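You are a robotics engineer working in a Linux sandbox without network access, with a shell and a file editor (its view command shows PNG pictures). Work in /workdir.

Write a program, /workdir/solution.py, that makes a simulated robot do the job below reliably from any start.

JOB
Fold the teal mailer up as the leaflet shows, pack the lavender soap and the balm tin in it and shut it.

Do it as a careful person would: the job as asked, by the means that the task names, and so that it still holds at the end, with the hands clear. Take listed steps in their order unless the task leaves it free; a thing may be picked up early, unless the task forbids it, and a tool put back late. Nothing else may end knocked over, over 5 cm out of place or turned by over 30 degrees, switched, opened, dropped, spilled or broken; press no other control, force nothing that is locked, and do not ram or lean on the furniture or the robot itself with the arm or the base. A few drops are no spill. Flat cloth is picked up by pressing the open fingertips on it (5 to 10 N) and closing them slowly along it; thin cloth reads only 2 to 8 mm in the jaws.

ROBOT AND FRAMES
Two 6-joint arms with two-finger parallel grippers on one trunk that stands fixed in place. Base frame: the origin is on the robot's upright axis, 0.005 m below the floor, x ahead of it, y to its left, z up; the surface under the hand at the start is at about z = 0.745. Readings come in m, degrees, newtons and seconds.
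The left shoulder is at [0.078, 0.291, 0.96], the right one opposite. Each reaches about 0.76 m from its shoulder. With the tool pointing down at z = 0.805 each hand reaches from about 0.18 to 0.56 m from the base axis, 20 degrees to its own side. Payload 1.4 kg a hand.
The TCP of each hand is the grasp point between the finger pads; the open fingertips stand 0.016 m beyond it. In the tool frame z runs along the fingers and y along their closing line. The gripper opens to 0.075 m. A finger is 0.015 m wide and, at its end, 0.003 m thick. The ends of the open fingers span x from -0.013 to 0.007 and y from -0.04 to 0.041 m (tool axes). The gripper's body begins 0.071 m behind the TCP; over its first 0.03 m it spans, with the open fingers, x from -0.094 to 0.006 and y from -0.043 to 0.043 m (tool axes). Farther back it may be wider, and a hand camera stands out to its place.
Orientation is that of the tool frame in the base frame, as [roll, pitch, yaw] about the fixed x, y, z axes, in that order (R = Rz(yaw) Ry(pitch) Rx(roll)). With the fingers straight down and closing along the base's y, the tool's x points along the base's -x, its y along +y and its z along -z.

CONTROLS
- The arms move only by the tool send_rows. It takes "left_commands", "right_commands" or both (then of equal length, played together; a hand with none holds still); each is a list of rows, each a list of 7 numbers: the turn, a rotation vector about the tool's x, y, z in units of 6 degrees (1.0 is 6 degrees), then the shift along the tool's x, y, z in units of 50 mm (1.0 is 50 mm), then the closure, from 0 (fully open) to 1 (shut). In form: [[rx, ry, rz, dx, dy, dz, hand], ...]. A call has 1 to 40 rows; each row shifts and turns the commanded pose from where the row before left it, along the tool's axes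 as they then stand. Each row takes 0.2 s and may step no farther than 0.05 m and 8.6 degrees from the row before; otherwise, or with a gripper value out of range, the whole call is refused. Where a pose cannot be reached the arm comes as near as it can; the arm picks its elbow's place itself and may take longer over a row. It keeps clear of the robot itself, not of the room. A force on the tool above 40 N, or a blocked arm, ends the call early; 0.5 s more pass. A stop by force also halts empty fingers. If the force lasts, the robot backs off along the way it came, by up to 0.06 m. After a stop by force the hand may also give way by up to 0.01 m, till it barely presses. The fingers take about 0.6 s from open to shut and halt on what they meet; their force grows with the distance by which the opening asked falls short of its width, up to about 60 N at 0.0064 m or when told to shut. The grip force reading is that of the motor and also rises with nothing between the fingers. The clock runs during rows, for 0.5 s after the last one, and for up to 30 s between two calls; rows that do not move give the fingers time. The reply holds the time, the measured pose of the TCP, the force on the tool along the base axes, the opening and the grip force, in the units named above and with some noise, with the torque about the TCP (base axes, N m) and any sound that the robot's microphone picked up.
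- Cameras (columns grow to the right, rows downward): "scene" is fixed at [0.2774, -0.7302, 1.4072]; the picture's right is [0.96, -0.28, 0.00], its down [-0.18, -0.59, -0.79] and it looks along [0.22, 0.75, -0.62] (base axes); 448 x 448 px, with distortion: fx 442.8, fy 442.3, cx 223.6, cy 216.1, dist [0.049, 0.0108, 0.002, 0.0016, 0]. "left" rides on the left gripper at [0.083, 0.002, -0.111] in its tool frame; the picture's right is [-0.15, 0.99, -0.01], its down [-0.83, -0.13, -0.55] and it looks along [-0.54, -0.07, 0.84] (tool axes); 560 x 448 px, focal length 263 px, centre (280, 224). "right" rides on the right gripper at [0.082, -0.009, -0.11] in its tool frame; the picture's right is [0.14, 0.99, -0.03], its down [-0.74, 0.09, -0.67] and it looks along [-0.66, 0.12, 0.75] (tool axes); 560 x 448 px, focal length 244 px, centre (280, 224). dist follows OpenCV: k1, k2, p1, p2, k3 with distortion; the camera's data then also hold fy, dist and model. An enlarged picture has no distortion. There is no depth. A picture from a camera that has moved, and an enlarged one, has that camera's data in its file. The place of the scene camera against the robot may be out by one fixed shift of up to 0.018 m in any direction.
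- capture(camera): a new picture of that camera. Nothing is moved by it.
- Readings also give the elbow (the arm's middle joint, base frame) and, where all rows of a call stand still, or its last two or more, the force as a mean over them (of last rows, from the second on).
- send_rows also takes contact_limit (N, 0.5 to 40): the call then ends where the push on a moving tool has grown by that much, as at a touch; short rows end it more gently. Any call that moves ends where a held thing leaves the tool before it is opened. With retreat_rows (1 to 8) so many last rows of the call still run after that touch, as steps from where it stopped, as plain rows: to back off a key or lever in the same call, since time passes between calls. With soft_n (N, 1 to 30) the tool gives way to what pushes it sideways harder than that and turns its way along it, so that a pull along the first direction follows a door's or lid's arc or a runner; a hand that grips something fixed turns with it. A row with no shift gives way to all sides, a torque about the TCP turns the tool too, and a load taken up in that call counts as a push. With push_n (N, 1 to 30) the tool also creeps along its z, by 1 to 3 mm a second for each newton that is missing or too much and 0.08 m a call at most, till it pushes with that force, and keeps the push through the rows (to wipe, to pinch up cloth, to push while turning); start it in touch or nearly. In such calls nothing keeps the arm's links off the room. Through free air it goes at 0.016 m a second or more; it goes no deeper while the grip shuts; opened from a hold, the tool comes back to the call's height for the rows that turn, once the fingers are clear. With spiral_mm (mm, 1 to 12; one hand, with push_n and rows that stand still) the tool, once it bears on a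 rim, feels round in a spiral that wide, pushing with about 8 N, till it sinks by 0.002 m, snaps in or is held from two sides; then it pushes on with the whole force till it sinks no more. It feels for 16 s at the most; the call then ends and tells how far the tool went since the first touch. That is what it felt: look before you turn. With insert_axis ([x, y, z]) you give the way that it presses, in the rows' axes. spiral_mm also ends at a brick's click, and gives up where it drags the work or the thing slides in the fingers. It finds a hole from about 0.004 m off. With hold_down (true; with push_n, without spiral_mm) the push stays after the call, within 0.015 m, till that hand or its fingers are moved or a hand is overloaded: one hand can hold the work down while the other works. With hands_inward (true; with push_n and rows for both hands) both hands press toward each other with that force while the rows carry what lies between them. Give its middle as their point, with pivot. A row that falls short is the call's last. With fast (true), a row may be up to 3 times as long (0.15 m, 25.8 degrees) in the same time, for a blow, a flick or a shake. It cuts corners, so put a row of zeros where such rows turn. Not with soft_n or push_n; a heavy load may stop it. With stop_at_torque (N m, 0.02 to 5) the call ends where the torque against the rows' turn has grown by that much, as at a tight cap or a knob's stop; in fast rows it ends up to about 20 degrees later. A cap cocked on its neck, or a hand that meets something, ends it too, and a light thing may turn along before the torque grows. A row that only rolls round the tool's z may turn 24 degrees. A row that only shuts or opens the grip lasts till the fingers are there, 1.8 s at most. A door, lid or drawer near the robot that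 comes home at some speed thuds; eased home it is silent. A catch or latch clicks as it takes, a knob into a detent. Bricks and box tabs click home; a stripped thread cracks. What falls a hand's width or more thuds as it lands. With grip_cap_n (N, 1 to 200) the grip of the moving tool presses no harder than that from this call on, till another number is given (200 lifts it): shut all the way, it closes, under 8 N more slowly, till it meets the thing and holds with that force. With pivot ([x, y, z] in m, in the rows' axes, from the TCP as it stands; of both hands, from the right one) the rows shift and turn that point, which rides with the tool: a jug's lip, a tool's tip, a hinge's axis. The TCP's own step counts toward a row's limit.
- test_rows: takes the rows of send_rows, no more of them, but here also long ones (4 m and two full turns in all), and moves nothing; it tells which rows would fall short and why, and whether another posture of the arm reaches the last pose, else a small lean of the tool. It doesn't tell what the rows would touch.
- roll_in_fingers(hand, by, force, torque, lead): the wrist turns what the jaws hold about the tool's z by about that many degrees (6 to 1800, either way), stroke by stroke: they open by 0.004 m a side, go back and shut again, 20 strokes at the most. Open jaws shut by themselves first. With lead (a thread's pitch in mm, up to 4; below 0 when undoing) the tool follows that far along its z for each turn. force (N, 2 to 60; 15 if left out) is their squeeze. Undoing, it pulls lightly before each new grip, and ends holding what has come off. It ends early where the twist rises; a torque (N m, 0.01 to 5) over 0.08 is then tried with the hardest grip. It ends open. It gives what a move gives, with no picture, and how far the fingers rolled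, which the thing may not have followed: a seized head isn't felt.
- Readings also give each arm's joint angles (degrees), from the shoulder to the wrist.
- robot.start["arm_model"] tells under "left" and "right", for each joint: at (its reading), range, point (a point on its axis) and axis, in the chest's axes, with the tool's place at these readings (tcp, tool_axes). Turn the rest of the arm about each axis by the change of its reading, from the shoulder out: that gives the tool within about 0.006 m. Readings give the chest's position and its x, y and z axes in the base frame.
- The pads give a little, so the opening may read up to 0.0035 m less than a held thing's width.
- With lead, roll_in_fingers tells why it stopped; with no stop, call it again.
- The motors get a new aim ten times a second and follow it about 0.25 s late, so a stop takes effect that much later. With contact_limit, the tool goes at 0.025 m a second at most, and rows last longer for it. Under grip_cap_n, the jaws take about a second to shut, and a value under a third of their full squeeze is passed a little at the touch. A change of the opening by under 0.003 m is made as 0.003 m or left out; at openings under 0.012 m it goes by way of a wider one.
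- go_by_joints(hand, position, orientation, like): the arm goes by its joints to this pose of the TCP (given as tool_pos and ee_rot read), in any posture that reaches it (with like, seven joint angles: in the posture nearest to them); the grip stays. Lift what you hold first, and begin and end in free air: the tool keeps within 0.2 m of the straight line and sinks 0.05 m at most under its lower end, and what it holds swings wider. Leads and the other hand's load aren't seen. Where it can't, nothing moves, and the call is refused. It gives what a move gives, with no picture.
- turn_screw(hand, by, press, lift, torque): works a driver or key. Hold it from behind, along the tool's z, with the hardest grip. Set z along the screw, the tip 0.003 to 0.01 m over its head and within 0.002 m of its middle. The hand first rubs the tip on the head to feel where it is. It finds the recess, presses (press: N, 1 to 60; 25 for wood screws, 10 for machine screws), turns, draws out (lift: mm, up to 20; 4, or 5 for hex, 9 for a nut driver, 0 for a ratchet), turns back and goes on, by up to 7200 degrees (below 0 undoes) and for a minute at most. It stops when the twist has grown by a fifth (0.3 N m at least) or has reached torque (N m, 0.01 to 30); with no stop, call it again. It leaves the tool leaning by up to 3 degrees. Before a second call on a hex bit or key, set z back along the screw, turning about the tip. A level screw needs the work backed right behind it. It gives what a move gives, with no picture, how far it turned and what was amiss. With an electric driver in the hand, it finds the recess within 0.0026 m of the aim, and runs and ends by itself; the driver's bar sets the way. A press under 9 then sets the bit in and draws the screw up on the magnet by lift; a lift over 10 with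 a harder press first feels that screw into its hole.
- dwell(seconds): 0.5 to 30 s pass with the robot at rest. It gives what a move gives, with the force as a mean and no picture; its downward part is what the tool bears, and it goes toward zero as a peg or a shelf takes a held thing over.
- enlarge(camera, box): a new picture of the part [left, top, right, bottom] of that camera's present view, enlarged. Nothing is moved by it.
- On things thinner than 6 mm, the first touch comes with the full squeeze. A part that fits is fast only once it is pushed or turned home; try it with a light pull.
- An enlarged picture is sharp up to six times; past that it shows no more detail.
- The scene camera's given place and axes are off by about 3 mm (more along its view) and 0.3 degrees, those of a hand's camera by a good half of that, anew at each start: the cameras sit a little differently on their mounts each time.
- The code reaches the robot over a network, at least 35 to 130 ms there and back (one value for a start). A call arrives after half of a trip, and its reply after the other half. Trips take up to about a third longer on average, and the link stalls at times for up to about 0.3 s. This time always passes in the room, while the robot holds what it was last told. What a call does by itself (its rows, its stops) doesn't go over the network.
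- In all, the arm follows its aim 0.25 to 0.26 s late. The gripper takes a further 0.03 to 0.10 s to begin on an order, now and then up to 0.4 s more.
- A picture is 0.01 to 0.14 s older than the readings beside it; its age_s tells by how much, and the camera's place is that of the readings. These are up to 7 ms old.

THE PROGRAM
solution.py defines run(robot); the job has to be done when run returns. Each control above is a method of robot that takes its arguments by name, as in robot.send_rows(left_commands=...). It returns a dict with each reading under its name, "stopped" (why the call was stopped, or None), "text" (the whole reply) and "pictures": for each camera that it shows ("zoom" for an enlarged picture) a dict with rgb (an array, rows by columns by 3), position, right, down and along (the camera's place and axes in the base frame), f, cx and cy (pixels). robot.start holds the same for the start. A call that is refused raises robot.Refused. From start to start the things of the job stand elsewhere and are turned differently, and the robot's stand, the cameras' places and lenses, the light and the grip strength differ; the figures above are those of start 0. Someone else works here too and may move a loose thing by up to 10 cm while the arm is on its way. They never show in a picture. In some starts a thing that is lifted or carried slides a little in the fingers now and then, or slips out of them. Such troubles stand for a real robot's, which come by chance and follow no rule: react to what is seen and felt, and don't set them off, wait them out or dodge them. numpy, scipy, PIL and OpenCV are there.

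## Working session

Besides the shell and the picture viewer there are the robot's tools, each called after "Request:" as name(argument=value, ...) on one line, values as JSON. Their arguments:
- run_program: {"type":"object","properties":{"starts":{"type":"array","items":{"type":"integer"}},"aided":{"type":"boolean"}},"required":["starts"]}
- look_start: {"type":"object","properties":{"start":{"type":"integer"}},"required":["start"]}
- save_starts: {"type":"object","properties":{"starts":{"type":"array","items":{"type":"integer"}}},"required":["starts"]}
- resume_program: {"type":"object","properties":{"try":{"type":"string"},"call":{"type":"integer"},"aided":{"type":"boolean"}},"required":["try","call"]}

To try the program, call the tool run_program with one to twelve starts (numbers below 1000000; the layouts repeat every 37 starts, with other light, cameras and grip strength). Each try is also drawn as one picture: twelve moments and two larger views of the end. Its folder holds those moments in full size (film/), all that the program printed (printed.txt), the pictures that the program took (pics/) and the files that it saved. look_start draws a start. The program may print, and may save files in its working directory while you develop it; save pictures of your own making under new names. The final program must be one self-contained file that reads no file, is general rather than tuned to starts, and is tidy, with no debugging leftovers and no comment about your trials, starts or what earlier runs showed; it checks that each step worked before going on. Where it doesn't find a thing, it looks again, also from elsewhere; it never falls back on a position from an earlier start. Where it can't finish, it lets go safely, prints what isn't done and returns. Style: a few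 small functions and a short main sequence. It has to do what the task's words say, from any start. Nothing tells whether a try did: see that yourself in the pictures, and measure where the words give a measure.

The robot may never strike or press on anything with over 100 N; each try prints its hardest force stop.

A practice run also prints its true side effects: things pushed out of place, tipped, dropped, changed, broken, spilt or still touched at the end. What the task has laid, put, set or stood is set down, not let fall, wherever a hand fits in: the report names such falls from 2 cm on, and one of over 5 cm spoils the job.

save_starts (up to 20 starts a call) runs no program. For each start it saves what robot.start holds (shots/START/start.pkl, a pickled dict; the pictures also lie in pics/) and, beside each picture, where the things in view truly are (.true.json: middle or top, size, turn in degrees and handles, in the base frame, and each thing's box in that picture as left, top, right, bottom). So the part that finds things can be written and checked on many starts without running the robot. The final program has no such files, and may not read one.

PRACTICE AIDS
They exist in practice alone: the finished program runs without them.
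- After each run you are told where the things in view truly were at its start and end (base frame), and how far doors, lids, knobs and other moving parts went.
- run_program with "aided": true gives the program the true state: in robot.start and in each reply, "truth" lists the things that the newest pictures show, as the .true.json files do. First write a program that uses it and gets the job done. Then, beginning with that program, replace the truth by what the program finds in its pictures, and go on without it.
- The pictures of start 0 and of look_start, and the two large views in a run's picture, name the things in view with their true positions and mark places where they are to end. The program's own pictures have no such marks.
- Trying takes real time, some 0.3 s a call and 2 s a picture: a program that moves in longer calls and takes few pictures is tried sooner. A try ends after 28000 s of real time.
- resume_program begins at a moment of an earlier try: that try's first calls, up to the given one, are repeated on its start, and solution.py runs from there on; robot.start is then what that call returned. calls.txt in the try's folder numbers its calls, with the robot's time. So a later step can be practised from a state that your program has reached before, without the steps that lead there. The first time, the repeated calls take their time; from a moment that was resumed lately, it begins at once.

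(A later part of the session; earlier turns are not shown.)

```bash
cd /workdir && dev/lg
```

```text
=== 087_start4
[236] first_side box[375 -11 742] y-91 t1 F73 B76 L6 o-6 t-3 i-3 | d[-1.8 -1.5 -1. ] dy-0.3 o+3/0 <p 246>
[248] 13 tab 78.1,2.8 o90.3 t57 F81 B91 g13.4/1N tip[85 27 24] f[-1 1 1]
[252] !gap10.4 tab 79.5,2.7 o90.4 t57 F81 B91 g10.8/2N tip[86 29 23] f[1 -2 2]
 # 253 {'stopped': 'stopped in row 16 (left hand): the held thing left the tool; the commanded pose is now the measured one'}
[259] !20 tab 80.6,1.5 o89.9 t69 F82 B91 g10.6/1N tip[86 29 17] f[0 -2 21]
[261] !28 tab 80.4,1.4 o89.9 t69 F82 B91 g10.6/1N tip[91 23 10] f[1 -1 28]
[265] !gap10 tab 82.1,1.7 o90.2 t66 F82 B91 g9.5/2N tip[88 32 22] f[-1 0 -2]
[267] !20 tab 82.0,1.4 o90.0 t69 F82 B91 g9.7/3N tip[88 31 16] f[2 -2 24]
[269] !28 tab 81.9,1.2 o89.9 t70 F82 B91 g9.7/3N tip[92 26 10] f[1 -2 28]
[273] !gap9.6 tab 82.0,1.7 o90.1 t66 F82 B91 g9.5/1N tip[87 34 22] f[0 0 -2]
[275] !20 tab 81.8,1.3 o90.0 t70 F82 B91 g9.7/3N tip[88 32 16] f[0 -2 24]
[277] !28 tab 81.7,1.2 o89.9 t71 F82 B91 g9.7/3N tip[92 28 9] f[2 -1 30]
[281] !gap9.2 tab 82.1,1.7 o90.1 t66 F82 B91 g9.2/1N tip[87 35 22] f[0 0 -1]
[283] !20 tab 81.9,1.3 o90.0 t70 F82 B91 g9.5/3N tip[88 35 16] f[1 -3 23]
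[285] !28 tab 81.6,1.2 o89.9 t71 F82 B91 g9.7/4N tip[91 30 10] f[2 -2 29]
[289] !gap8.8 tab 82.1,1.8 o90.2 t65 F82 B91 g9.2/3N tip[87 38 22] f[0 1 0]
[291] !20 tab 82.0,1.4 o90.0 t69 F82 B91 g9.2/4N tip[87 37 16] f[1 -2 22]
[293] !28 tab 82.1,1.3 o89.9 t70 F82 B91 g9.5/4N tip[91 32 10] f[1 -1 28]
[294] !28 tab 82.1,1.2 o89.9 t70 F82 B91 g9.5/4N tip[91 32 10] f[1 -2 29]
[296] !loose tab 78.1,1.4 o89.7 t70 F82 B91 g14.3/0N tip[89 32 10] f[0 -1 28]
[299] !up tab 75.8,2.1 o89.7 t66 F82 B91 g14.5/1N tip[85 39 25] f[0 0 -2]
EXC Failure('stop') ['<lambda>:58', 'first_side:1046', 'pr:5']
[299] exc box[362 -12 741] y-91 l[-82 43 19] e[1 1 -1] f[0 0 -2] g14.5 r[62 64 140] e[4 -17 -4] f[0 5 14] g2.2 F82 B91 L-8 t-66 i-109
```

```bash
cd /workdir && cp -r src bak/src_087 && wc -l src/*.py dev/*.py
```

```text
    60 src/a_head.py
   270 src/b_arm.py
   104 src/c_mailer.py
   259 src/d_eyes.py
   620 src/e_ops.py
     3 dev/build.py
    24 dev/calib.py
    89 dev/dbg.py
    85 dev/de.py
    64 dev/geo.py
    25 dev/kin.py
   137 dev/lib.py
    66 dev/model.py
     7 dev/shots.py
  1313 dev/sol.py
  3126 total
```

```bash
cd /workdir && cat src/a_head.py src/b_arm.py src/c_mailer.py
```

```text
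"""Folds a roll-end mailer, packs a soap and a tin in it and shuts it."""
import re
from collections import namedtuple
from contextlib import suppress

import cv2
import numpy as np
from scipy.linalg import block_diag
from scipy.ndimage import map_coordinates
from scipy.spatial.transform import Rotation

X, Y, Z = np.eye(3)
ZERO = np.zeros(3)
MM = 0.001
SIDE = {"left": 1, "right": -1}
OTHER = {"left": "right", "right": "left"}


class Failure(Exception):
    """A step that could not be done."""


def unit(v):
    return np.asarray(v, float) / np.linalg.norm(v)


def rot(axis, degrees):
    x, y, z = unit(axis)
    k = np.array([[0, -z, y], [z, 0, -x], [-y, x, 0]])
    a = np.radians(degrees)
    return np.eye(3) + np.sin(a) * k + (1 - np.cos(a)) * k @ k


def rotvec(matrix):
    return Rotation.from_matrix(matrix).as_rotvec()


def matrix(vector):
    return Rotation.from_rotvec(vector).as_matrix()


def tool(along, camera):
    """The tool's axes with the fingers pointing along one vector and the camera toward the other."""
    z = unit(along)
    x = unit(camera - z * (camera @ z))
    return np.column_stack([x, np.cross(z, x), z])


def wrap(degrees):
    return (degrees + 180) % 360 - 180


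def shifts(axes):
    """The twists of a millimetre's shift along each axis."""
    return np.hstack([axes * MM, 0 * axes])


def turns(axes, points):
    """The twists of a degree's turn about each axis."""
    return np.radians(np.hstack([np.cross(points, axes), axes]))


# ---------------------------------------------------------------- arms

# A waypoint: fingertips' place, tool axes, jaw opening (mm), and the load to exert there.
Way = namedtuple("Way", "tip axes gap force torque", defaults=(None, None, ZERO, ZERO))


class Arm:
    """One arm: its kinematics, the errors of its readings, and rows that allow for its soft joints."""

    JOINTS = [0, 1, 3, 4, 5, 6]
    TIP = np.array([0, 0, 0.016])
    CAMERA = np.array([0.1, 0, -0.14])
    STIFFNESS = np.array([80, 80, 80, 10, 10, 10.0])
    IDLE_FRICTION = np.array([0.6, 0.36, 0.42, 0.15, 0.165, 0.14])
    LOAD_FRICTION = np.array([0.18, 0.18, 0.18, 0.1, 0.12, 0.12])
    USUAL_ERRORS = np.r_[np.zeros(6), -0.15, 0.04, 0.04, 0.3, 0.1, 0.3, 0.1, 0.3]

    def __init__(self, name, start):
        model, chest = start["arm_model"][name], np.array([0, 0, 0.96])
        self.name = name
        self.zero = np.radians(model["at"])[self.JOINTS]
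        self.limits = np.radians(model["range"])[self.JOINTS] + [0.03, -0.03]
        self.limits[2, 0] = np.radians(21)
        self.points = np.array(model["point"])[self.JOINTS] + chest
        self.axes = [unit(model["axis"][j]) for j in self.JOINTS]
        self.tcp = np.array(model["tcp"]) + chest
        self.tool = matrix(rotvec(np.array(model["tool_axes"]).T))
        self.errors, self.gap = self.USUAL_ERRORS, 75
        self.read(start)
        self.give_in()
        self.command = self.pose

    def read(self, reply):
        self.pose = (np.array(reply[self.name + "_tool_pos"]),
                     Rotation.from_euler("xyz", reply[self.name + "_ee_rot"], degrees=True).as_matrix())
        self.angles = reply[self.name + "_joint angles"]
        self.q = self.inverse(*self.pose, np.radians(self.angles)[self.JOINTS])
        self.opening = reply[self.name + "_finger_gap"] / MM
        self.force = np.array(reply[self.name + "_wrist_force"])

    def give_in(self):
        """Takes the measured pose as the goal."""
        self.wanted, self.goal = (*self.pose, self.gap), self.q.copy()
        self.heading, self.trim, self.load = np.zeros((3, 6))

    def forward(self, q):
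        """The TCP, the tool's axes, and each joint's point and axis."""
        turn, shift, points, axes = np.eye(3), np.zeros(3), [], []
        for axis, point, angle in zip(self.axes, self.points, np.degrees(q - self.zero)):
            points.append(turn @ point + shift)
            axes.append(turn @ axis)
            turn = turn @ rot(axis, angle)
            shift = points[-1] - turn @ point
        return turn @ self.tcp + shift, turn @ self.tool, np.array(points), np.array(axes)

    def jacobian(self, q):
        tcp, frame, points, axes = self.forward(q)
        return np.vstack([np.cross(axes, tcp + frame @ self.TIP - points).T, axes.T])

    def inverse(self, tcp, frame, q):
        q = np.array(q, float)
        for _ in range(40):
            now, turned, points, axes = self.forward(q)
            miss = np.r_[tcp - now, rotvec(frame @ turned.T)]
            if np.abs(miss).max() < 1e-6:
                break
            jac = np.vstack([np.cross(axes, now - points).T, axes.T])
            step = np.linalg.solve(jac.T @ jac + 1e-7 * np.eye(6), jac.T @ miss)
            q += step * min(1, 0.4 / np.abs(step).max())
        return q

    def gravity(self, q):
        """The torque of the arm's weight on each joint."""
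        tcp, frame, p, axes = self.forward(q)
        centres = np.array([(p[1] + p[2]) / 2, (p[2] + p[3]) / 2, p[4], p[5], tcp + frame @ [-0.04, 0, -0.09]])
        weights = 9.8 * np.array([1.5, 1, 0.45, 0.4, 0.7])
        moments = np.array([weights[max(j - 1, 0):] @ (centres[max(j - 1, 0):] - p[j]) for j in range(6)])
        return moments[:, 0] * axes[:, 1] - moments[:, 1] * axes[:, 0]

    def error_terms(self, q, heading):
        """How offsets, backlash and sag under gravity turn the joints away from their readings."""
        load = self.gravity(q)
        return np.radians(np.hstack([np.eye(6), np.diag(heading)[:, :1], np.diag(load)[:, 1:5],
                                     np.diag(np.tanh(load / 0.05))[:, 3:]]))

    def corrected(self, q, heading):
        tcp, frame = self.forward(q + self.error_terms(q, heading) @ self.errors)[:2]
        return Way(tcp + frame @ self.TIP, frame)

    @property
    def now(self):
        return self.corrected(self.q, self.heading)

    @property
    def aim(self):
        return self.corrected(self.goal, np.zeros(6))

    def solve(self, tip, frame, near=None):
        """The joint readings at which the fingertips are truly at this pose."""
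        if near is None:
            out = tip - 0.25 * frame[:, 2] - self.points[0]
            near = np.r_[np.arctan2(out[1], out[0]), np.radians([35, 95, 45, 90, 0])]
            twist = self.forward(near)[1].T @ frame
            near[5] = np.arctan2(twist[1, 0] - twist[0, 1], twist[0, 0] + twist[1, 1]) * self.axes[5] @ self.tool[:, 2]
        q = true = self.inverse(tip - frame @ self.TIP, frame, near)
        for _ in range(2):
            q = true - self.error_terms(q, np.zeros(6)) @ self.errors
        return q

    def margin(self, tip, frame):
        """Degrees left to the nearest joint limit or to the trunk at this pose; below zero it is out of reach."""
        q = self.solve(tip, frame)
        if np.linalg.norm(self.corrected(q, np.zeros(6)).tip - tip) > 3 * MM:
            return -90
        camera = tip + frame @ self.CAMERA
        return min(self.leeway(q), (camera[0] - 0.16) / (2 * MM))

    def leeway(self, q):
        return np.degrees(min((q - self.limits[:, 0]).min(), (self.limits[:, 1] - q).min()))

    def order(self, q):
        """The pose to command so that the joints get to q against their friction and the load."""
        heading = np.clip(self.heading + (q - self.goal) / np.radians(0.1), -1, 1)
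        self.trim = self.trim * np.clip(1 - np.abs(heading - self.heading), 0, 1) * np.exp(-np.abs(q - self.goal) / 0.2)
        self.heading, self.goal = heading, q
        torque = self.jacobian(q).T @ self.load
        friction = self.IDLE_FRICTION + self.LOAD_FRICTION * np.abs(torque - self.gravity(q))
        lead = (torque + friction * heading) / self.STIFFNESS + self.trim
        self.wanted = (*self.forward(np.clip(q + lead, *self.limits.T))[:2], self.gap)
        return self.wanted

    def nudge(self):
        """An order that takes up what the joints have stopped short of their goal."""
        miss = self.goal - self.q
        miss[0] -= np.radians(self.errors[6]) * self.heading[0]
        off = np.abs(miss) > np.radians(0.1)
        self.trim = np.where(off, np.where(np.sign(miss) == self.heading, self.trim + 0.8 * miss, 0), self.trim)
        self.heading = np.where(off, np.sign(miss), self.heading)
        return self.order(self.goal)

    def row(self, tcp, frame, gap):
        """The row toward an order, no longer than a row may be."""
        place, axes = self.command
        turn, shift = rotvec(axes.T @ frame), axes.T @ (tcp - place)
        part = 1 / max(1, np.linalg.norm(turn) / np.radians(8.5), np.linalg.norm(shift) / 0.049)
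        self.command = (place + axes @ shift * part, axes @ matrix(turn * part))
        return [float(v) for v in (*np.degrees(turn * part) / 6, *shift * part / 0.05, 1 - gap / 75)]

    @property
    def behind(self):
        return not all(np.allclose(a, b) for a, b in zip(self.command, self.wanted))


class Rig:
    """Both arms, moved through waypoints."""

    def __init__(self, robot):
        self.robot, self.clicks = robot, 0
        self.arms = {hand: Arm(hand, robot.start) for hand in SIDE}

    def __getitem__(self, hand):
        return self.arms[hand]

    def read(self, reply):
        for arm in self.arms.values():
            arm.read(reply)
        self.clicks += reply.get("heard", "").count("click")

    def play(self, orders, **options):
        """One call; gives why it ended early, if it did."""
        reply = self.robot.send_rows(**{hand + "_commands": [self[hand].row(*order) for order in some]
                                        for hand, some in orders.items()}, **options)
        self.read(reply)
        trouble = reply["stopped"] or next((str(reply[key]) for key in reply if "out of reach" in key), None)
        if trouble:
            self.anchor()
        return trouble

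    def anchor(self):
        """Sets the commanded poses anew, after an early end has left them unknown."""
        for hand, arm in self.arms.items():
            place, axes = arm.command = arm.pose
            angles = Rotation.from_matrix(axes).as_euler("xyz", degrees=True)
            with suppress(self.robot.Refused):
                self.read(self.robot.go_by_joints(hand=hand, position=place.tolist(), orientation=angles.tolist(),
                                                  like=arm.angles))

    def send(self, orders, **options):
        """Plays the orders, going on after harmless interruptions; tells whether they ran to their end."""
        setbacks = 0
        while orders and setbacks < 6:
            trouble = self.play({hand: some[:40] for hand, some in orders.items()}, **options)
            options, done = {}, 40
            if trouble:
                setbacks += 1
                row = re.search(r"row (\d+)", trouble)
                if not row or "stopped" in trouble and "left the tool" not in trouble:
                    break
                done = int(row[1]) + (0 if "stopped" in trouble else setbacks)
            count = max(map(len, orders.values())) - done
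            orders = {hand: orders.get(hand, [])[done:] or [arm.wanted] * max(count, 1)
                      for hand, arm in self.arms.items() if arm.behind or hand in orders and count > 0}
        for hand in orders:
            self[hand].give_in()
        return not orders

    def move_both(self, paths, step=25, turn=6, **options):
        """Moves the hands in straight lines and in step, by at most so many mm and degrees a row."""
        orders = {hand: [] for hand in paths}
        for ways in zip(*paths.values()):
            legs, count = [], 1
            for hand, way in zip(paths, ways):
                arm, start = self[hand], self[hand].aim
                shift = ZERO if way.tip is None else way.tip - start.tip
                twist = ZERO if way.axes is None else rotvec(start.axes.T @ way.axes)
                arm.gap = arm.gap if way.gap is None else way.gap
                legs.append((arm, start, shift, twist, arm.load, np.r_[way.force, way.torque]))
                count = max(count, np.linalg.norm(shift) / MM / step, np.degrees(np.linalg.norm(twist)) / turn)
            for arm, start, shift, twist, before, after in legs:
                for t in np.linspace(0, 1, int(np.ceil(count - 0.05)) + 1)[1:]:
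                    arm.load = before + t * (after - before)
                    q = arm.solve(start.tip + t * shift, start.axes @ matrix(t * twist), arm.goal)
                    if arm.leeway(q) < -4:
                        raise Failure(f"the {arm.name} hand cannot reach {start.tip + t * shift}")
                    orders[arm.name].append(arm.order(q))
        return self.send(orders, **options)

    def move(self, hand, *ways, **options):
        return self.move_both({hand: ways}, **options)

    def swing_both(self, paths):
        """Moves the hands through free air by their joints."""
        orders = {hand: [] for hand in paths}
        for ways in zip(*paths.values()):
            legs = [(self[hand], self[hand].goal, self[hand].solve(way.tip, way.axes), way.gap)
                    for hand, way in zip(paths, ways)]
            count = 1
            for arm, start, end, _ in legs:
                poses = [arm.forward(start + t * (end - start)) for t in np.linspace(0, 1, 5)]
                for a, b in zip(poses, poses[1:]):
                    count = max(count, 4 * np.linalg.norm(b[0] - a[0]) / 0.035,
                                4 * np.degrees(np.linalg.norm(rotvec(a[1].T @ b[1]))) / 7.5)
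            for arm, start, end, gap in legs:
                arm.gap, arm.load = arm.gap if gap is None else gap, np.zeros(6)
                orders[arm.name] += map(arm.order, np.linspace(start, end, int(count) + 2)[1:])
        return self.send(orders)

    def swing(self, hand, *ways):
        return self.swing_both({hand: ways})

    def shift(self, hand, by, gap=None, **options):
        return self.move(hand, Way(self[hand].aim.tip + by, gap=gap), **options)

    def settle(self, *hands, within=1.2):
        for _ in range(3):
            late = [h for h in hands if np.linalg.norm(self[h].now.tip - self[h].aim.tip) > within * MM]
            if late:
                self.send({hand: [self[hand].nudge()] for hand in late})

    def wait(self, seconds):
        self.read(self.robot.dwell(seconds=seconds))

    def jaws(self, hand, gap, **options):
        """Opens or shuts the jaws where they are; gives the opening that they reach."""
        arm = self[hand]
        arm.gap, arm.wanted = gap, (*arm.wanted[:2], gap)
        self.send({hand: [arm.wanted]}, **options)
        return arm.opening


# ---------------------------------------------------------------- the mailer's shape

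def cut_out():
    """The blank's panels: parent, a point on the crease, the crease's axis, and the outline (mm).

    x runs to the mailer's right and y toward its lid. A side panel's name ends in the sign of its x.
    """
    def whole(half):
        return half + [(-x, y) for x, y in half[::-1]]

    panels = {
        "base": (None, None, None, whole([(88.3, -56.5), (88.3, 56.5)])),
        "front": ("base", -56.5 * Y, -X, whole([(4, -111.3), (9, -115), (11, -121.5), (85, -121.5), (85, -56.5)])),
        "back": ("base", 56.5 * Y, X, whole([(85, 56.5), (85, 121.4)])),
        "lid": ("back", 121.4 * Y, X, whole([(77, 121.4), (77, 231.1)])),
        "tuck": ("lid", 231.1 * Y, X,
                 whole([(72.3, 231.1), (72.3, 270), (70.5, 278), (66.5, 284.5), (60, 288.7), (52, 290.3)])),
    }
    ear = [(85, 60), (134, 60), (137.5, 64), (137.5, 103.5), (113, 117.3), (85, 119.3)]
    for s in (1, -1):
        for name, parent, crease, outline in (
                ("front ear", "front", 85, [(x, -y) for x, y in ear[::-1]]),
                ("back ear", "back", 85, ear),
                ("outer", "base", 88.3, [(88.3, -57.8), (153.3, -57.8), (153.3, 57.8), (88.3, 57.8)]),
                ("top", ("outer", s), 153.3, [(153.3, -53.5), (160, -53.5), (160, 53.5), (153.3, 53.5)]),
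                ("inner", ("top", s), 160, [(160, -53.3), (223.5, -50.5), (223.5, 50.5), (160, 53.3)]),
                ("wing", "lid", 77, [(77, 124.5), (95, 130), (104, 135.6), (116, 147.3), (132.7, 171),
                                     (132.7, 205.3), (77, 224.5)])):
            panels[name, s] = (parent, s * crease * X, -s * Y, [(s * x, y) for x, y in outline][::s])
    return panels


def carries(crease, panel):
    return panel == crease or panel is not None and carries(crease, PANELS[panel][0])


def rims():
    """Points along the panels' outlines: each one's panel, place, and step to the next."""
    rows = []
    for number, panel in enumerate(PANELS.values()):
        corners = np.c_[panel[3], np.zeros(len(panel[3]))] * MM
        for a, b in zip(corners, np.roll(corners, -1, 0)):
            count = int(np.linalg.norm(b - a) / (5 * MM)) + 1
            rows += [(number, a + (b - a) * i / count, (b - a) / count) for i in range(count)]
    return [np.array(column) for column in zip(*rows)]


PANELS = cut_out()
CREASES = list(PANELS)[1:]
RIM_PANEL, RIM_PLACE, RIM_STEP = rims()
MOVES_WITH = np.array([[True] * 4 + [carries(crease, panel) for crease in CREASES] for panel in PANELS])


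class Mailer:
    """Where the mailer is, and how far each crease is folded (degrees)."""

    def __init__(self, centre, yaw, folds=(), tilt=np.eye(3)):
        self.centre, self.yaw, self.tilt = np.array(centre, float), yaw, tilt
        self.folds = {**dict.fromkeys(CREASES, 0), **dict(folds)}
        self.frames = {"base": (rot(Z, yaw) @ tilt, self.centre)}

    def changed(self, by):
        """The mailer with its place (mm), its yaw and its folds changed by these amounts."""
        return Mailer(self.centre + by[:3] * MM, self.yaw + by[3], zip(CREASES, list(self.folds.values()) + by[4:]))

    def folded(self, folds):
        return Mailer(self.centre, self.yaw, {**self.folds, **folds}, self.tilt)

    def tipped(self, point, axis, angle):
        """The mailer turned about a line that is given in its own axes."""
        tilt = self.tilt @ rot(axis, angle)
        return Mailer(self.at(*point) - rot(Z, self.yaw) @ tilt @ point * MM, self.yaw, self.folds, tilt)

    def frame(self, panel="base"):
        if panel not in self.frames:
            parent, crease, axis, _ = PANELS[panel]
            axes, origin = self.frame(parent)
            turned = axes @ rot(axis, self.folds[panel])
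            self.frames[panel] = turned, origin + (axes - turned) @ crease * MM
        return self.frames[panel]

    def twists(self):
        """The motion that one unit of each amount of `changed` gives."""
        hinges = [(self.axes(panel) @ PANELS[panel][2], self.at(*PANELS[panel][1], panel)) for panel in CREASES]
        return np.vstack([shifts(np.eye(3)), turns(Z, self.centre), turns(*map(np.array, zip(*hinges)))])

    def axes(self, panel="base"):
        return self.frame(panel)[0]

    def at(self, x, y, z=0, panel="base"):
        """Where a point of the flat blank (mm) is when it rides with that panel."""
        axes, origin = self.frame(panel)
        return origin + axes @ np.array([x, y, z]) * MM


def on_blank(x, y):
    return any(cv2.pointPolygonTest(np.float32(panel[3]), (x, y), False) >= 0 for panel in PANELS.values())


# Places well inside the flat blank's outline.
SPOTS = MM * np.array([(x, y, 0) for x in range(-210, 211, 15) for y in range(-105, 280, 15)
                       if all(on_blank(x + i, y + j) for i in (-12, 12) for j in (-12, 12))])
```

```bash
cd /workdir && cat src/d_eyes.py
```

```text
# ---------------------------------------------------------------- seeing

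class View:
    """A picture, the pose of its camera, and which of its pixels show the mailer or the table."""

    def __init__(self, picture, arm=None):
        self.arm, self.q, self.heading = (arm, arm.q, arm.heading) if arm else (None, None, None)
        self.f, self.middle = picture["f"], np.array([picture["cx"], picture["cy"]]) - 0.5
        axes = matrix(rotvec(np.column_stack([picture["right"], picture["down"], picture["along"]])))
        self.given = self.position, self.axes = np.array(picture["position"]), axes
        self.rgb = cv2.GaussianBlur(np.float32(picture["rgb"]), (0, 0), 0.7)
        red, green, blue = np.moveaxis(self.rgb, 2, 0)
        self.hue = green - red
        self.teal = (self.hue > 0.13 * (green + red + 15)) & (blue > red) & (blue - green < 1.2 * self.hue)
        self.wood = red - blue > 0.13 * (red + blue + 15)

    def place(self, errors):
        """Corrects the camera's pose by these errors; gives the twist that one unit of each stands for."""
        self.position, self.axes = self.given
        twists = np.zeros((0, 6))
        if self.arm:
            terms = self.arm.error_terms(self.q, self.heading)
            tcp, frame = self.arm.forward(self.q)[:2]
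            true_tcp, true_frame, points, axes = self.arm.forward(self.q + terms @ errors[6:])
            turn = true_frame @ frame.T
            self.position, self.axes = true_tcp + turn @ (self.position - tcp), turn @ self.axes
            twists = np.degrees(terms.T) @ turns(axes, points)
        self.nudge(errors[:6])
        return np.vstack([self.twists(), twists])

    def twists(self):
        return np.vstack([shifts(self.axes.T), turns(self.axes.T, self.position)])

    def nudge(self, by):
        """Shifts (mm) and turns (degrees) the camera along its own axes."""
        self.position, self.axes = self.position + self.axes @ by[:3] * MM, self.axes @ matrix(np.radians(by[3:]))

    def project(self, points):
        local = (points - self.position) @ self.axes
        depth = np.maximum(local[..., 2:], 0.01)
        return self.middle + self.f * local[..., :2] / depth, depth[..., 0]

    def on_level(self, pixels, z):
        rays = np.c_[(pixels - self.middle) / self.f, np.ones(len(pixels))] @ self.axes.T
        return self.position + rays * (z - self.position[2]) / np.minimum(rays[:, 2:], -0.01)

    def silhouette(self, box):
        """The mailer's mask in this picture, and its rims on the faces that are turned to the camera."""
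        axes, origins = (np.array(part) for part in zip(*map(box.frame, PANELS)))
        facing = np.sign(np.sum((self.position - origins) * axes[..., 2], 1))[RIM_PANEL, None]
        points = origins[RIM_PANEL] + np.einsum("nij,nj->ni", axes[RIM_PANEL], RIM_PLACE + facing * 1.5 * MM * Z)
        steps = np.einsum("nij,nj->ni", axes[RIM_PANEL], RIM_STEP)
        pixels, mask = np.int32(16 * self.project(points)[0]), np.zeros(self.teal.shape, np.uint8)
        for panel in range(len(PANELS)):
            cv2.fillPoly(mask, [pixels[RIM_PANEL == panel]], 1, shift=4)
        return mask, points + steps / 2, steps * facing

    def agreement(self, box):
        """The teal that the mailer's silhouette covers, less the table that it covers (cm2)."""
        inside = self.silhouette(box)[0] > 0
        pixel = self.project(box.centre)[1] / self.f * 100
        return (1.1 * self.teal[inside].sum() - 0.9 * self.wood[inside].sum() - 0.1 * inside.sum()) * pixel ** 2

    def misses(self, box, reach):
        """How far (mm) the seen outline lies outside the mailer's: misses, weights, and their slopes."""
        mask, points, steps = self.silhouette(box)
        pixels, depth = self.project(points)
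        across = (self.project(points + steps)[0] - pixels) @ [[0, 1], [-1, 0]]
        length, size = np.linalg.norm(across, axis=1), depth / self.f / MM
        across /= length[:, None] + 1e-9
        keep = (depth > 0.05) & (pixels > 4).all(1) & (pixels < np.array(mask.shape[::-1]) - 5).all(1)
        for out in (2, 2 + 2 / size[:, None], 2 + 4 / size[:, None]):
            keep &= sample(mask, pixels + out * across) == 0
        points, pixels, across, length, size = (a[keep] for a in (points, pixels, across, length, size))

        def along(image, offsets, order=0):
            return sample(image, pixels[:, None] + offsets[..., None] * across[:, None], order)

        stride = np.maximum(reach / size / 24, 0.25)
        teal = cv2.morphologyEx(np.uint8(self.teal), cv2.MORPH_CLOSE, np.ones((5, 5))) if reach > 12 else self.teal
        outward, inward = (along(teal, s * stride[:, None] * np.arange(24)) > 0 for s in (1, -1))
        miss = stride * (np.cumprod(outward, 1).sum(1) - np.cumprod(~inward, 1).sum(1))
        hue = along(self.hue, miss[:, None] + np.arange(-2.5, 3), 1)
        contrast = hue[:, :1] - hue[:, -1:]
        miss += np.where(contrast[:, 0] > 8, np.clip((hue - hue[:, -1:]) / np.maximum(contrast, 8), 0, 1).sum(1) - 3, 0)
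        on_table = along(self.wood, np.maximum(miss, 0)[:, None] + [2, 4]).any(1)
        weight = np.select([on_table, miss > 0], [1, 0.5], 0.3 * np.exp(-(miss * size / 2.5) ** 2))
        pull = np.c_[across, -np.sum(across * (pixels - self.middle), 1) / self.f] @ self.axes.T / MM
        wrench = np.hstack([pull, np.cross(points, pull)])
        return (miss * size, weight * length * size / 5, wrench @ box.twists().T * MOVES_WITH[RIM_PANEL[keep]],
                -wrench @ self.twists().T)


def sample(image, pixels, order=0):
    return map_coordinates(image, [pixels[..., 1], pixels[..., 0]], order=order)


# The mailer found, the information matrix, and how much of its outline (mm) was matched and missed.
Fit = namedtuple("Fit", "box information matched missed")


def fit(views, box, spread, start=0, scales=(20, 14, 10, 7, 5, 3.5, 2.5, 2, 1.5, 1.5)):
    """Fits the mailer's outline to the views. Spread tells how far off it and then each camera may be."""
    count = MOVES_WITH.shape[1]
    change = np.zeros(len(spread))
    change[:count] = start
    poses = [(view.position, view.axes) for view in views]
    for scale in scales:
        information, pull, matched, missed = np.zeros((len(spread),) * 2), 0, 0, 0
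        for number, view in enumerate(views):
            miss, weight, by_box, by_camera = view.misses(box.changed(change[:count]), 4 * scale)
            slopes = np.hstack([by_box, np.kron(np.eye(len(views))[number], by_camera)])
            matched, missed = matched + 5 * weight @ (abs(miss) < 2.5), missed + 5 * weight @ (abs(miss) >= 2.5)
            weighted = slopes.T * weight / (1 + (miss / scale) ** 2) / (2.5 * scale)
            information, pull = information + weighted @ slopes, pull + weighted @ miss
        prior = np.diag(np.maximum(spread, 1e-3) ** -2.0)
        change += np.linalg.solve(information + prior, pull - prior @ change)
        for view, pose, by in zip(views, poses, change[count:].reshape(-1, 6)):
            view.position, view.axes = pose
            view.nudge(by)
    return Fit(box.changed(change[:count]), information, matched, missed)


def search_blank(views, z, near=None):
    """The flat blank's place, roughly: where its outline covers the most teal and the least table."""
    cell, half = 5 * MM, 62
    grid = np.dstack([*np.mgrid[-0.2:1:cell, -0.8:0.8:cell], np.full((240, 320), z)])
    evidence = sum(sample(np.float32(view.teal) - view.wood, view.project(grid)[0]) for view in views)
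    centres, found = grid[half:-half, half:-half], []
    for yaw in near.yaw + np.arange(-12, 13, 3) if near else range(0, 360, 4):
        stencil = np.zeros((2 * half + 1,) * 2, np.float32)
        for panel in PANELS.values():
            cv2.fillPoly(stencil, [np.int32(panel[3] @ rot(Z, yaw)[1::-1, :2].T * MM / cell + half + 0.5)], 1)
        score = cv2.matchTemplate(evidence, stencil, cv2.TM_CCORR)
        if near:
            score -= np.sum((centres - near.centre) ** 2, 2) / 0.01 ** 2
        found.append((score.max(), yaw, centres.reshape(-1, 3)[score.argmax()]))
    _, yaw, centre = max(found, key=lambda entry: entry[0])
    return Mailer(centre, yaw)


Thing = namedtuple("Thing", "centre yaw")
HEIGHT = {"soap": 22 * MM, "tin": 18 * MM}


def sightings(view, name, floor):
    """Bright patches of the shape, size and colour of the soap's label or the tin's top."""
    red, green, blue = np.moveaxis(view.rgb, 2, 0)
    for image in (green, 1.5 * (green - blue) + 40 if name == "tin" else 400 * blue / (green + blue + 9) - 50):
        for level in range(40, 250, 7):
            for contour in cv2.findContours(np.uint8(image > level), cv2.RETR_LIST, cv2.CHAIN_APPROX_NONE)[0]:
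                area = -cv2.contourArea(contour, True)
                if area < 80 or area < 0.8 * cv2.contourArea(cv2.convexHull(contour)):
                    continue
                rim = cv2.convexHull(np.float32(view.on_level(contour[:, 0], floor + HEIGHT[name])[:, :2] / MM))
                centre, sides, yaw = cv2.minAreaRect(rim)
                (short, long), filled = sorted(sides), cv2.contourArea(rim) / (np.prod(sides) + 1)
                pixels = contour[:, 0] - contour[:, 0].mean(0)
                inside, beyond = (np.median([sample(c, contour[:, 0] + k * pixels) for c in (red, green, blue)], 1) + 5
                                  for k in (-0.15, 0.1))
                if name == "tin":
                    fits = 40 < short and long < min(62, 1.15 * short) and filled < 0.85 and inside[2] < 0.8 * min(inside[:2])
                else:
                    fits = (33 < short < 60 and 1.4 < long / short < 2.1 and filled > 0.86 and beyond[2] > 0.98 * beyond[1]
                            and beyond[0] > 0.85 * beyond[1])
                if fits:
                    yield Thing(np.r_[np.array(centre) * MM, floor], yaw + 90 * (sides[0] < sides[1]))


def spot(view, name, floor):
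    """The thing as this view shows it, or None."""
    things = [thing for thing in sightings(view, name, floor) if 0.1 < thing.centre[0] < 0.72 and abs(thing.centre[1]) < 0.7]
    alike = max(([b for b in things if np.linalg.norm(a.centre - b.centre) < 4 * MM] for a in things), key=len, default=[])
    return alike[len(alike) // 2] if len(alike) > 1 else None


class Eyes:
    """Keeps track of the mailer, and learns from the flat blank how far off the cameras and the arms are."""

    PARTS = {"scene": slice(0, 6), "left": slice(6, 26), "right": slice(26, 46)}
    HAND_SPREAD = [2, 2, 2, 0.2, 0.2, 0.2, 1, 1, 1, 2, 2, 2, 0.08, 0.04, 0.04, 0.2, 0.2, 0.3, 0.2, 0.3]

    def __init__(self, rig):
        self.rig, self.box = rig, Mailer([0.38, 0, 0.744], 0)
        self.things = dict.fromkeys(HEIGHT)
        self.overview = View(rig.robot.start["pictures"]["scene"])
        self.errors = np.r_[np.zeros(12), Arm.USUAL_ERRORS, np.zeros(6), Arm.USUAL_ERRORS]
        self.covariance = np.diag(np.square([10, 10, 10, 0.3, 0.3, 0.3] + 2 * self.HAND_SPREAD))

    @property
    def floor(self):
        return self.box.centre[2] - 1.5 * MM

    def view(self, camera, centre=None, radius=None):
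        """A new picture: of a hand's camera, or of the scene camera round that place."""
        if camera in SIDE:
            view = View(self.rig.robot.capture(camera=camera)["pictures"][camera], self.rig[camera])
        else:
            pixel, depth = self.overview.project(centre)
            half, size = self.overview.f * radius / depth, self.overview.teal.shape[::-1]
            part = np.clip([pixel - half, pixel + half], 0, size).astype(int).ravel().tolist()
            view = View(self.rig.robot.enlarge(camera=camera, box=part)["pictures"]["zoom"])
        view.place(self.errors[self.PARTS[camera]])
        return view

    def views(self, centre, radius):
        return [self.view(camera, centre, radius) for camera in self.PARTS]

    def calibrate(self, views):
        """Improves the errors' estimate by views of the flat blank."""
        blank, measured = self.box, []
        for view in views:
            found = fit([view], blank, np.r_[np.zeros(20), np.repeat([20, 4], 3)])
            if found.matched > 2 * found.missed + 150:
                jitter = np.diag(np.repeat([0.7, 0.13 if view.arm else 0.02], 3) ** 2)
                weight = np.linalg.inv(np.linalg.inv(found.information[20:, 20:] + 1e-3 * np.eye(6)) + jitter)
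                measured.append((view, blank.axes().T @ (view.position - blank.centre), blank.axes().T @ view.axes, weight))
        if any(sum(entry[0].arm is arm for entry in measured) < 2 for arm in self.rig.arms.values()):
            raise Failure("the blank is not seen well enough")
        prior, change = np.linalg.inv(block_diag(self.covariance, np.diag([900, 900, 100, 25]))), np.zeros(50)
        for tolerance in (100, 50, 25, 12, 6, 4, 4, 4):
            box = blank.changed(np.r_[change[46:], np.zeros(len(CREASES))])
            information, pull = prior, -prior @ change
            for view, position, axes, weight in measured:
                part, twists = self.PARTS[view.arm.name if view.arm else "scene"], np.zeros((50, 6))
                twists[part], twists[46:] = view.place(self.errors[part] + change[part]), -box.twists()[:4]
                slopes = np.linalg.solve(view.twists().T, twists.T)
                miss = np.r_[view.axes.T @ (box.at(*position / MM) - view.position) / MM,
                             np.degrees(rotvec(view.axes.T @ box.axes() @ axes))]
                weighted = slopes.T @ weight / (1 + miss @ weight @ miss / tolerance ** 2)
                information, pull = information + weighted @ slopes, pull + weighted @ miss
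            change += np.linalg.solve(information, pull)
        self.box, self.errors, self.covariance = box, self.errors + change[:46], np.linalg.inv(information)[:46, :46]
        for hand in SIDE:
            self.rig[hand].errors = self.errors[self.PARTS[hand]][6:]

    def doubt(self, view):
        """How far off (mm, degrees) a view's camera may still be."""
        holding = view.arm and (view.arm.load.any() or view.arm.opening > view.arm.gap + 1)
        return np.repeat([2, 1] if holding else [1, 0.25] if view.arm else [1, 0.02], 3)

    def look(self, expected):
        """Finds the mailer near the state that it is expected in."""
        moved, turned = np.linalg.norm(expected.centre - self.box.centre) / MM, abs(wrap(expected.yaw - self.box.yaw))
        bent = np.array([abs(expected.folds[crease] - self.box.folds[crease]) for crease in CREASES])
        spread = np.r_[[10 + moved / 5] * 2, 0, 4 + turned / 5, np.minimum(3 + bent / 2, 12)]
        views = self.views(expected.at(0, 30, 40), 0.33)
        self.box = fit(views, expected, np.concatenate([spread, *map(self.doubt, views)])).box
        return self.box

    def find_blank(self):
        self.box = search_blank(self.views(self.box.centre, 0.55), self.box.centre[2])
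        return self.box

    def notice(self, view, name):
        self.things[name] = spot(view, name, self.floor)
        return self.things[name]
```

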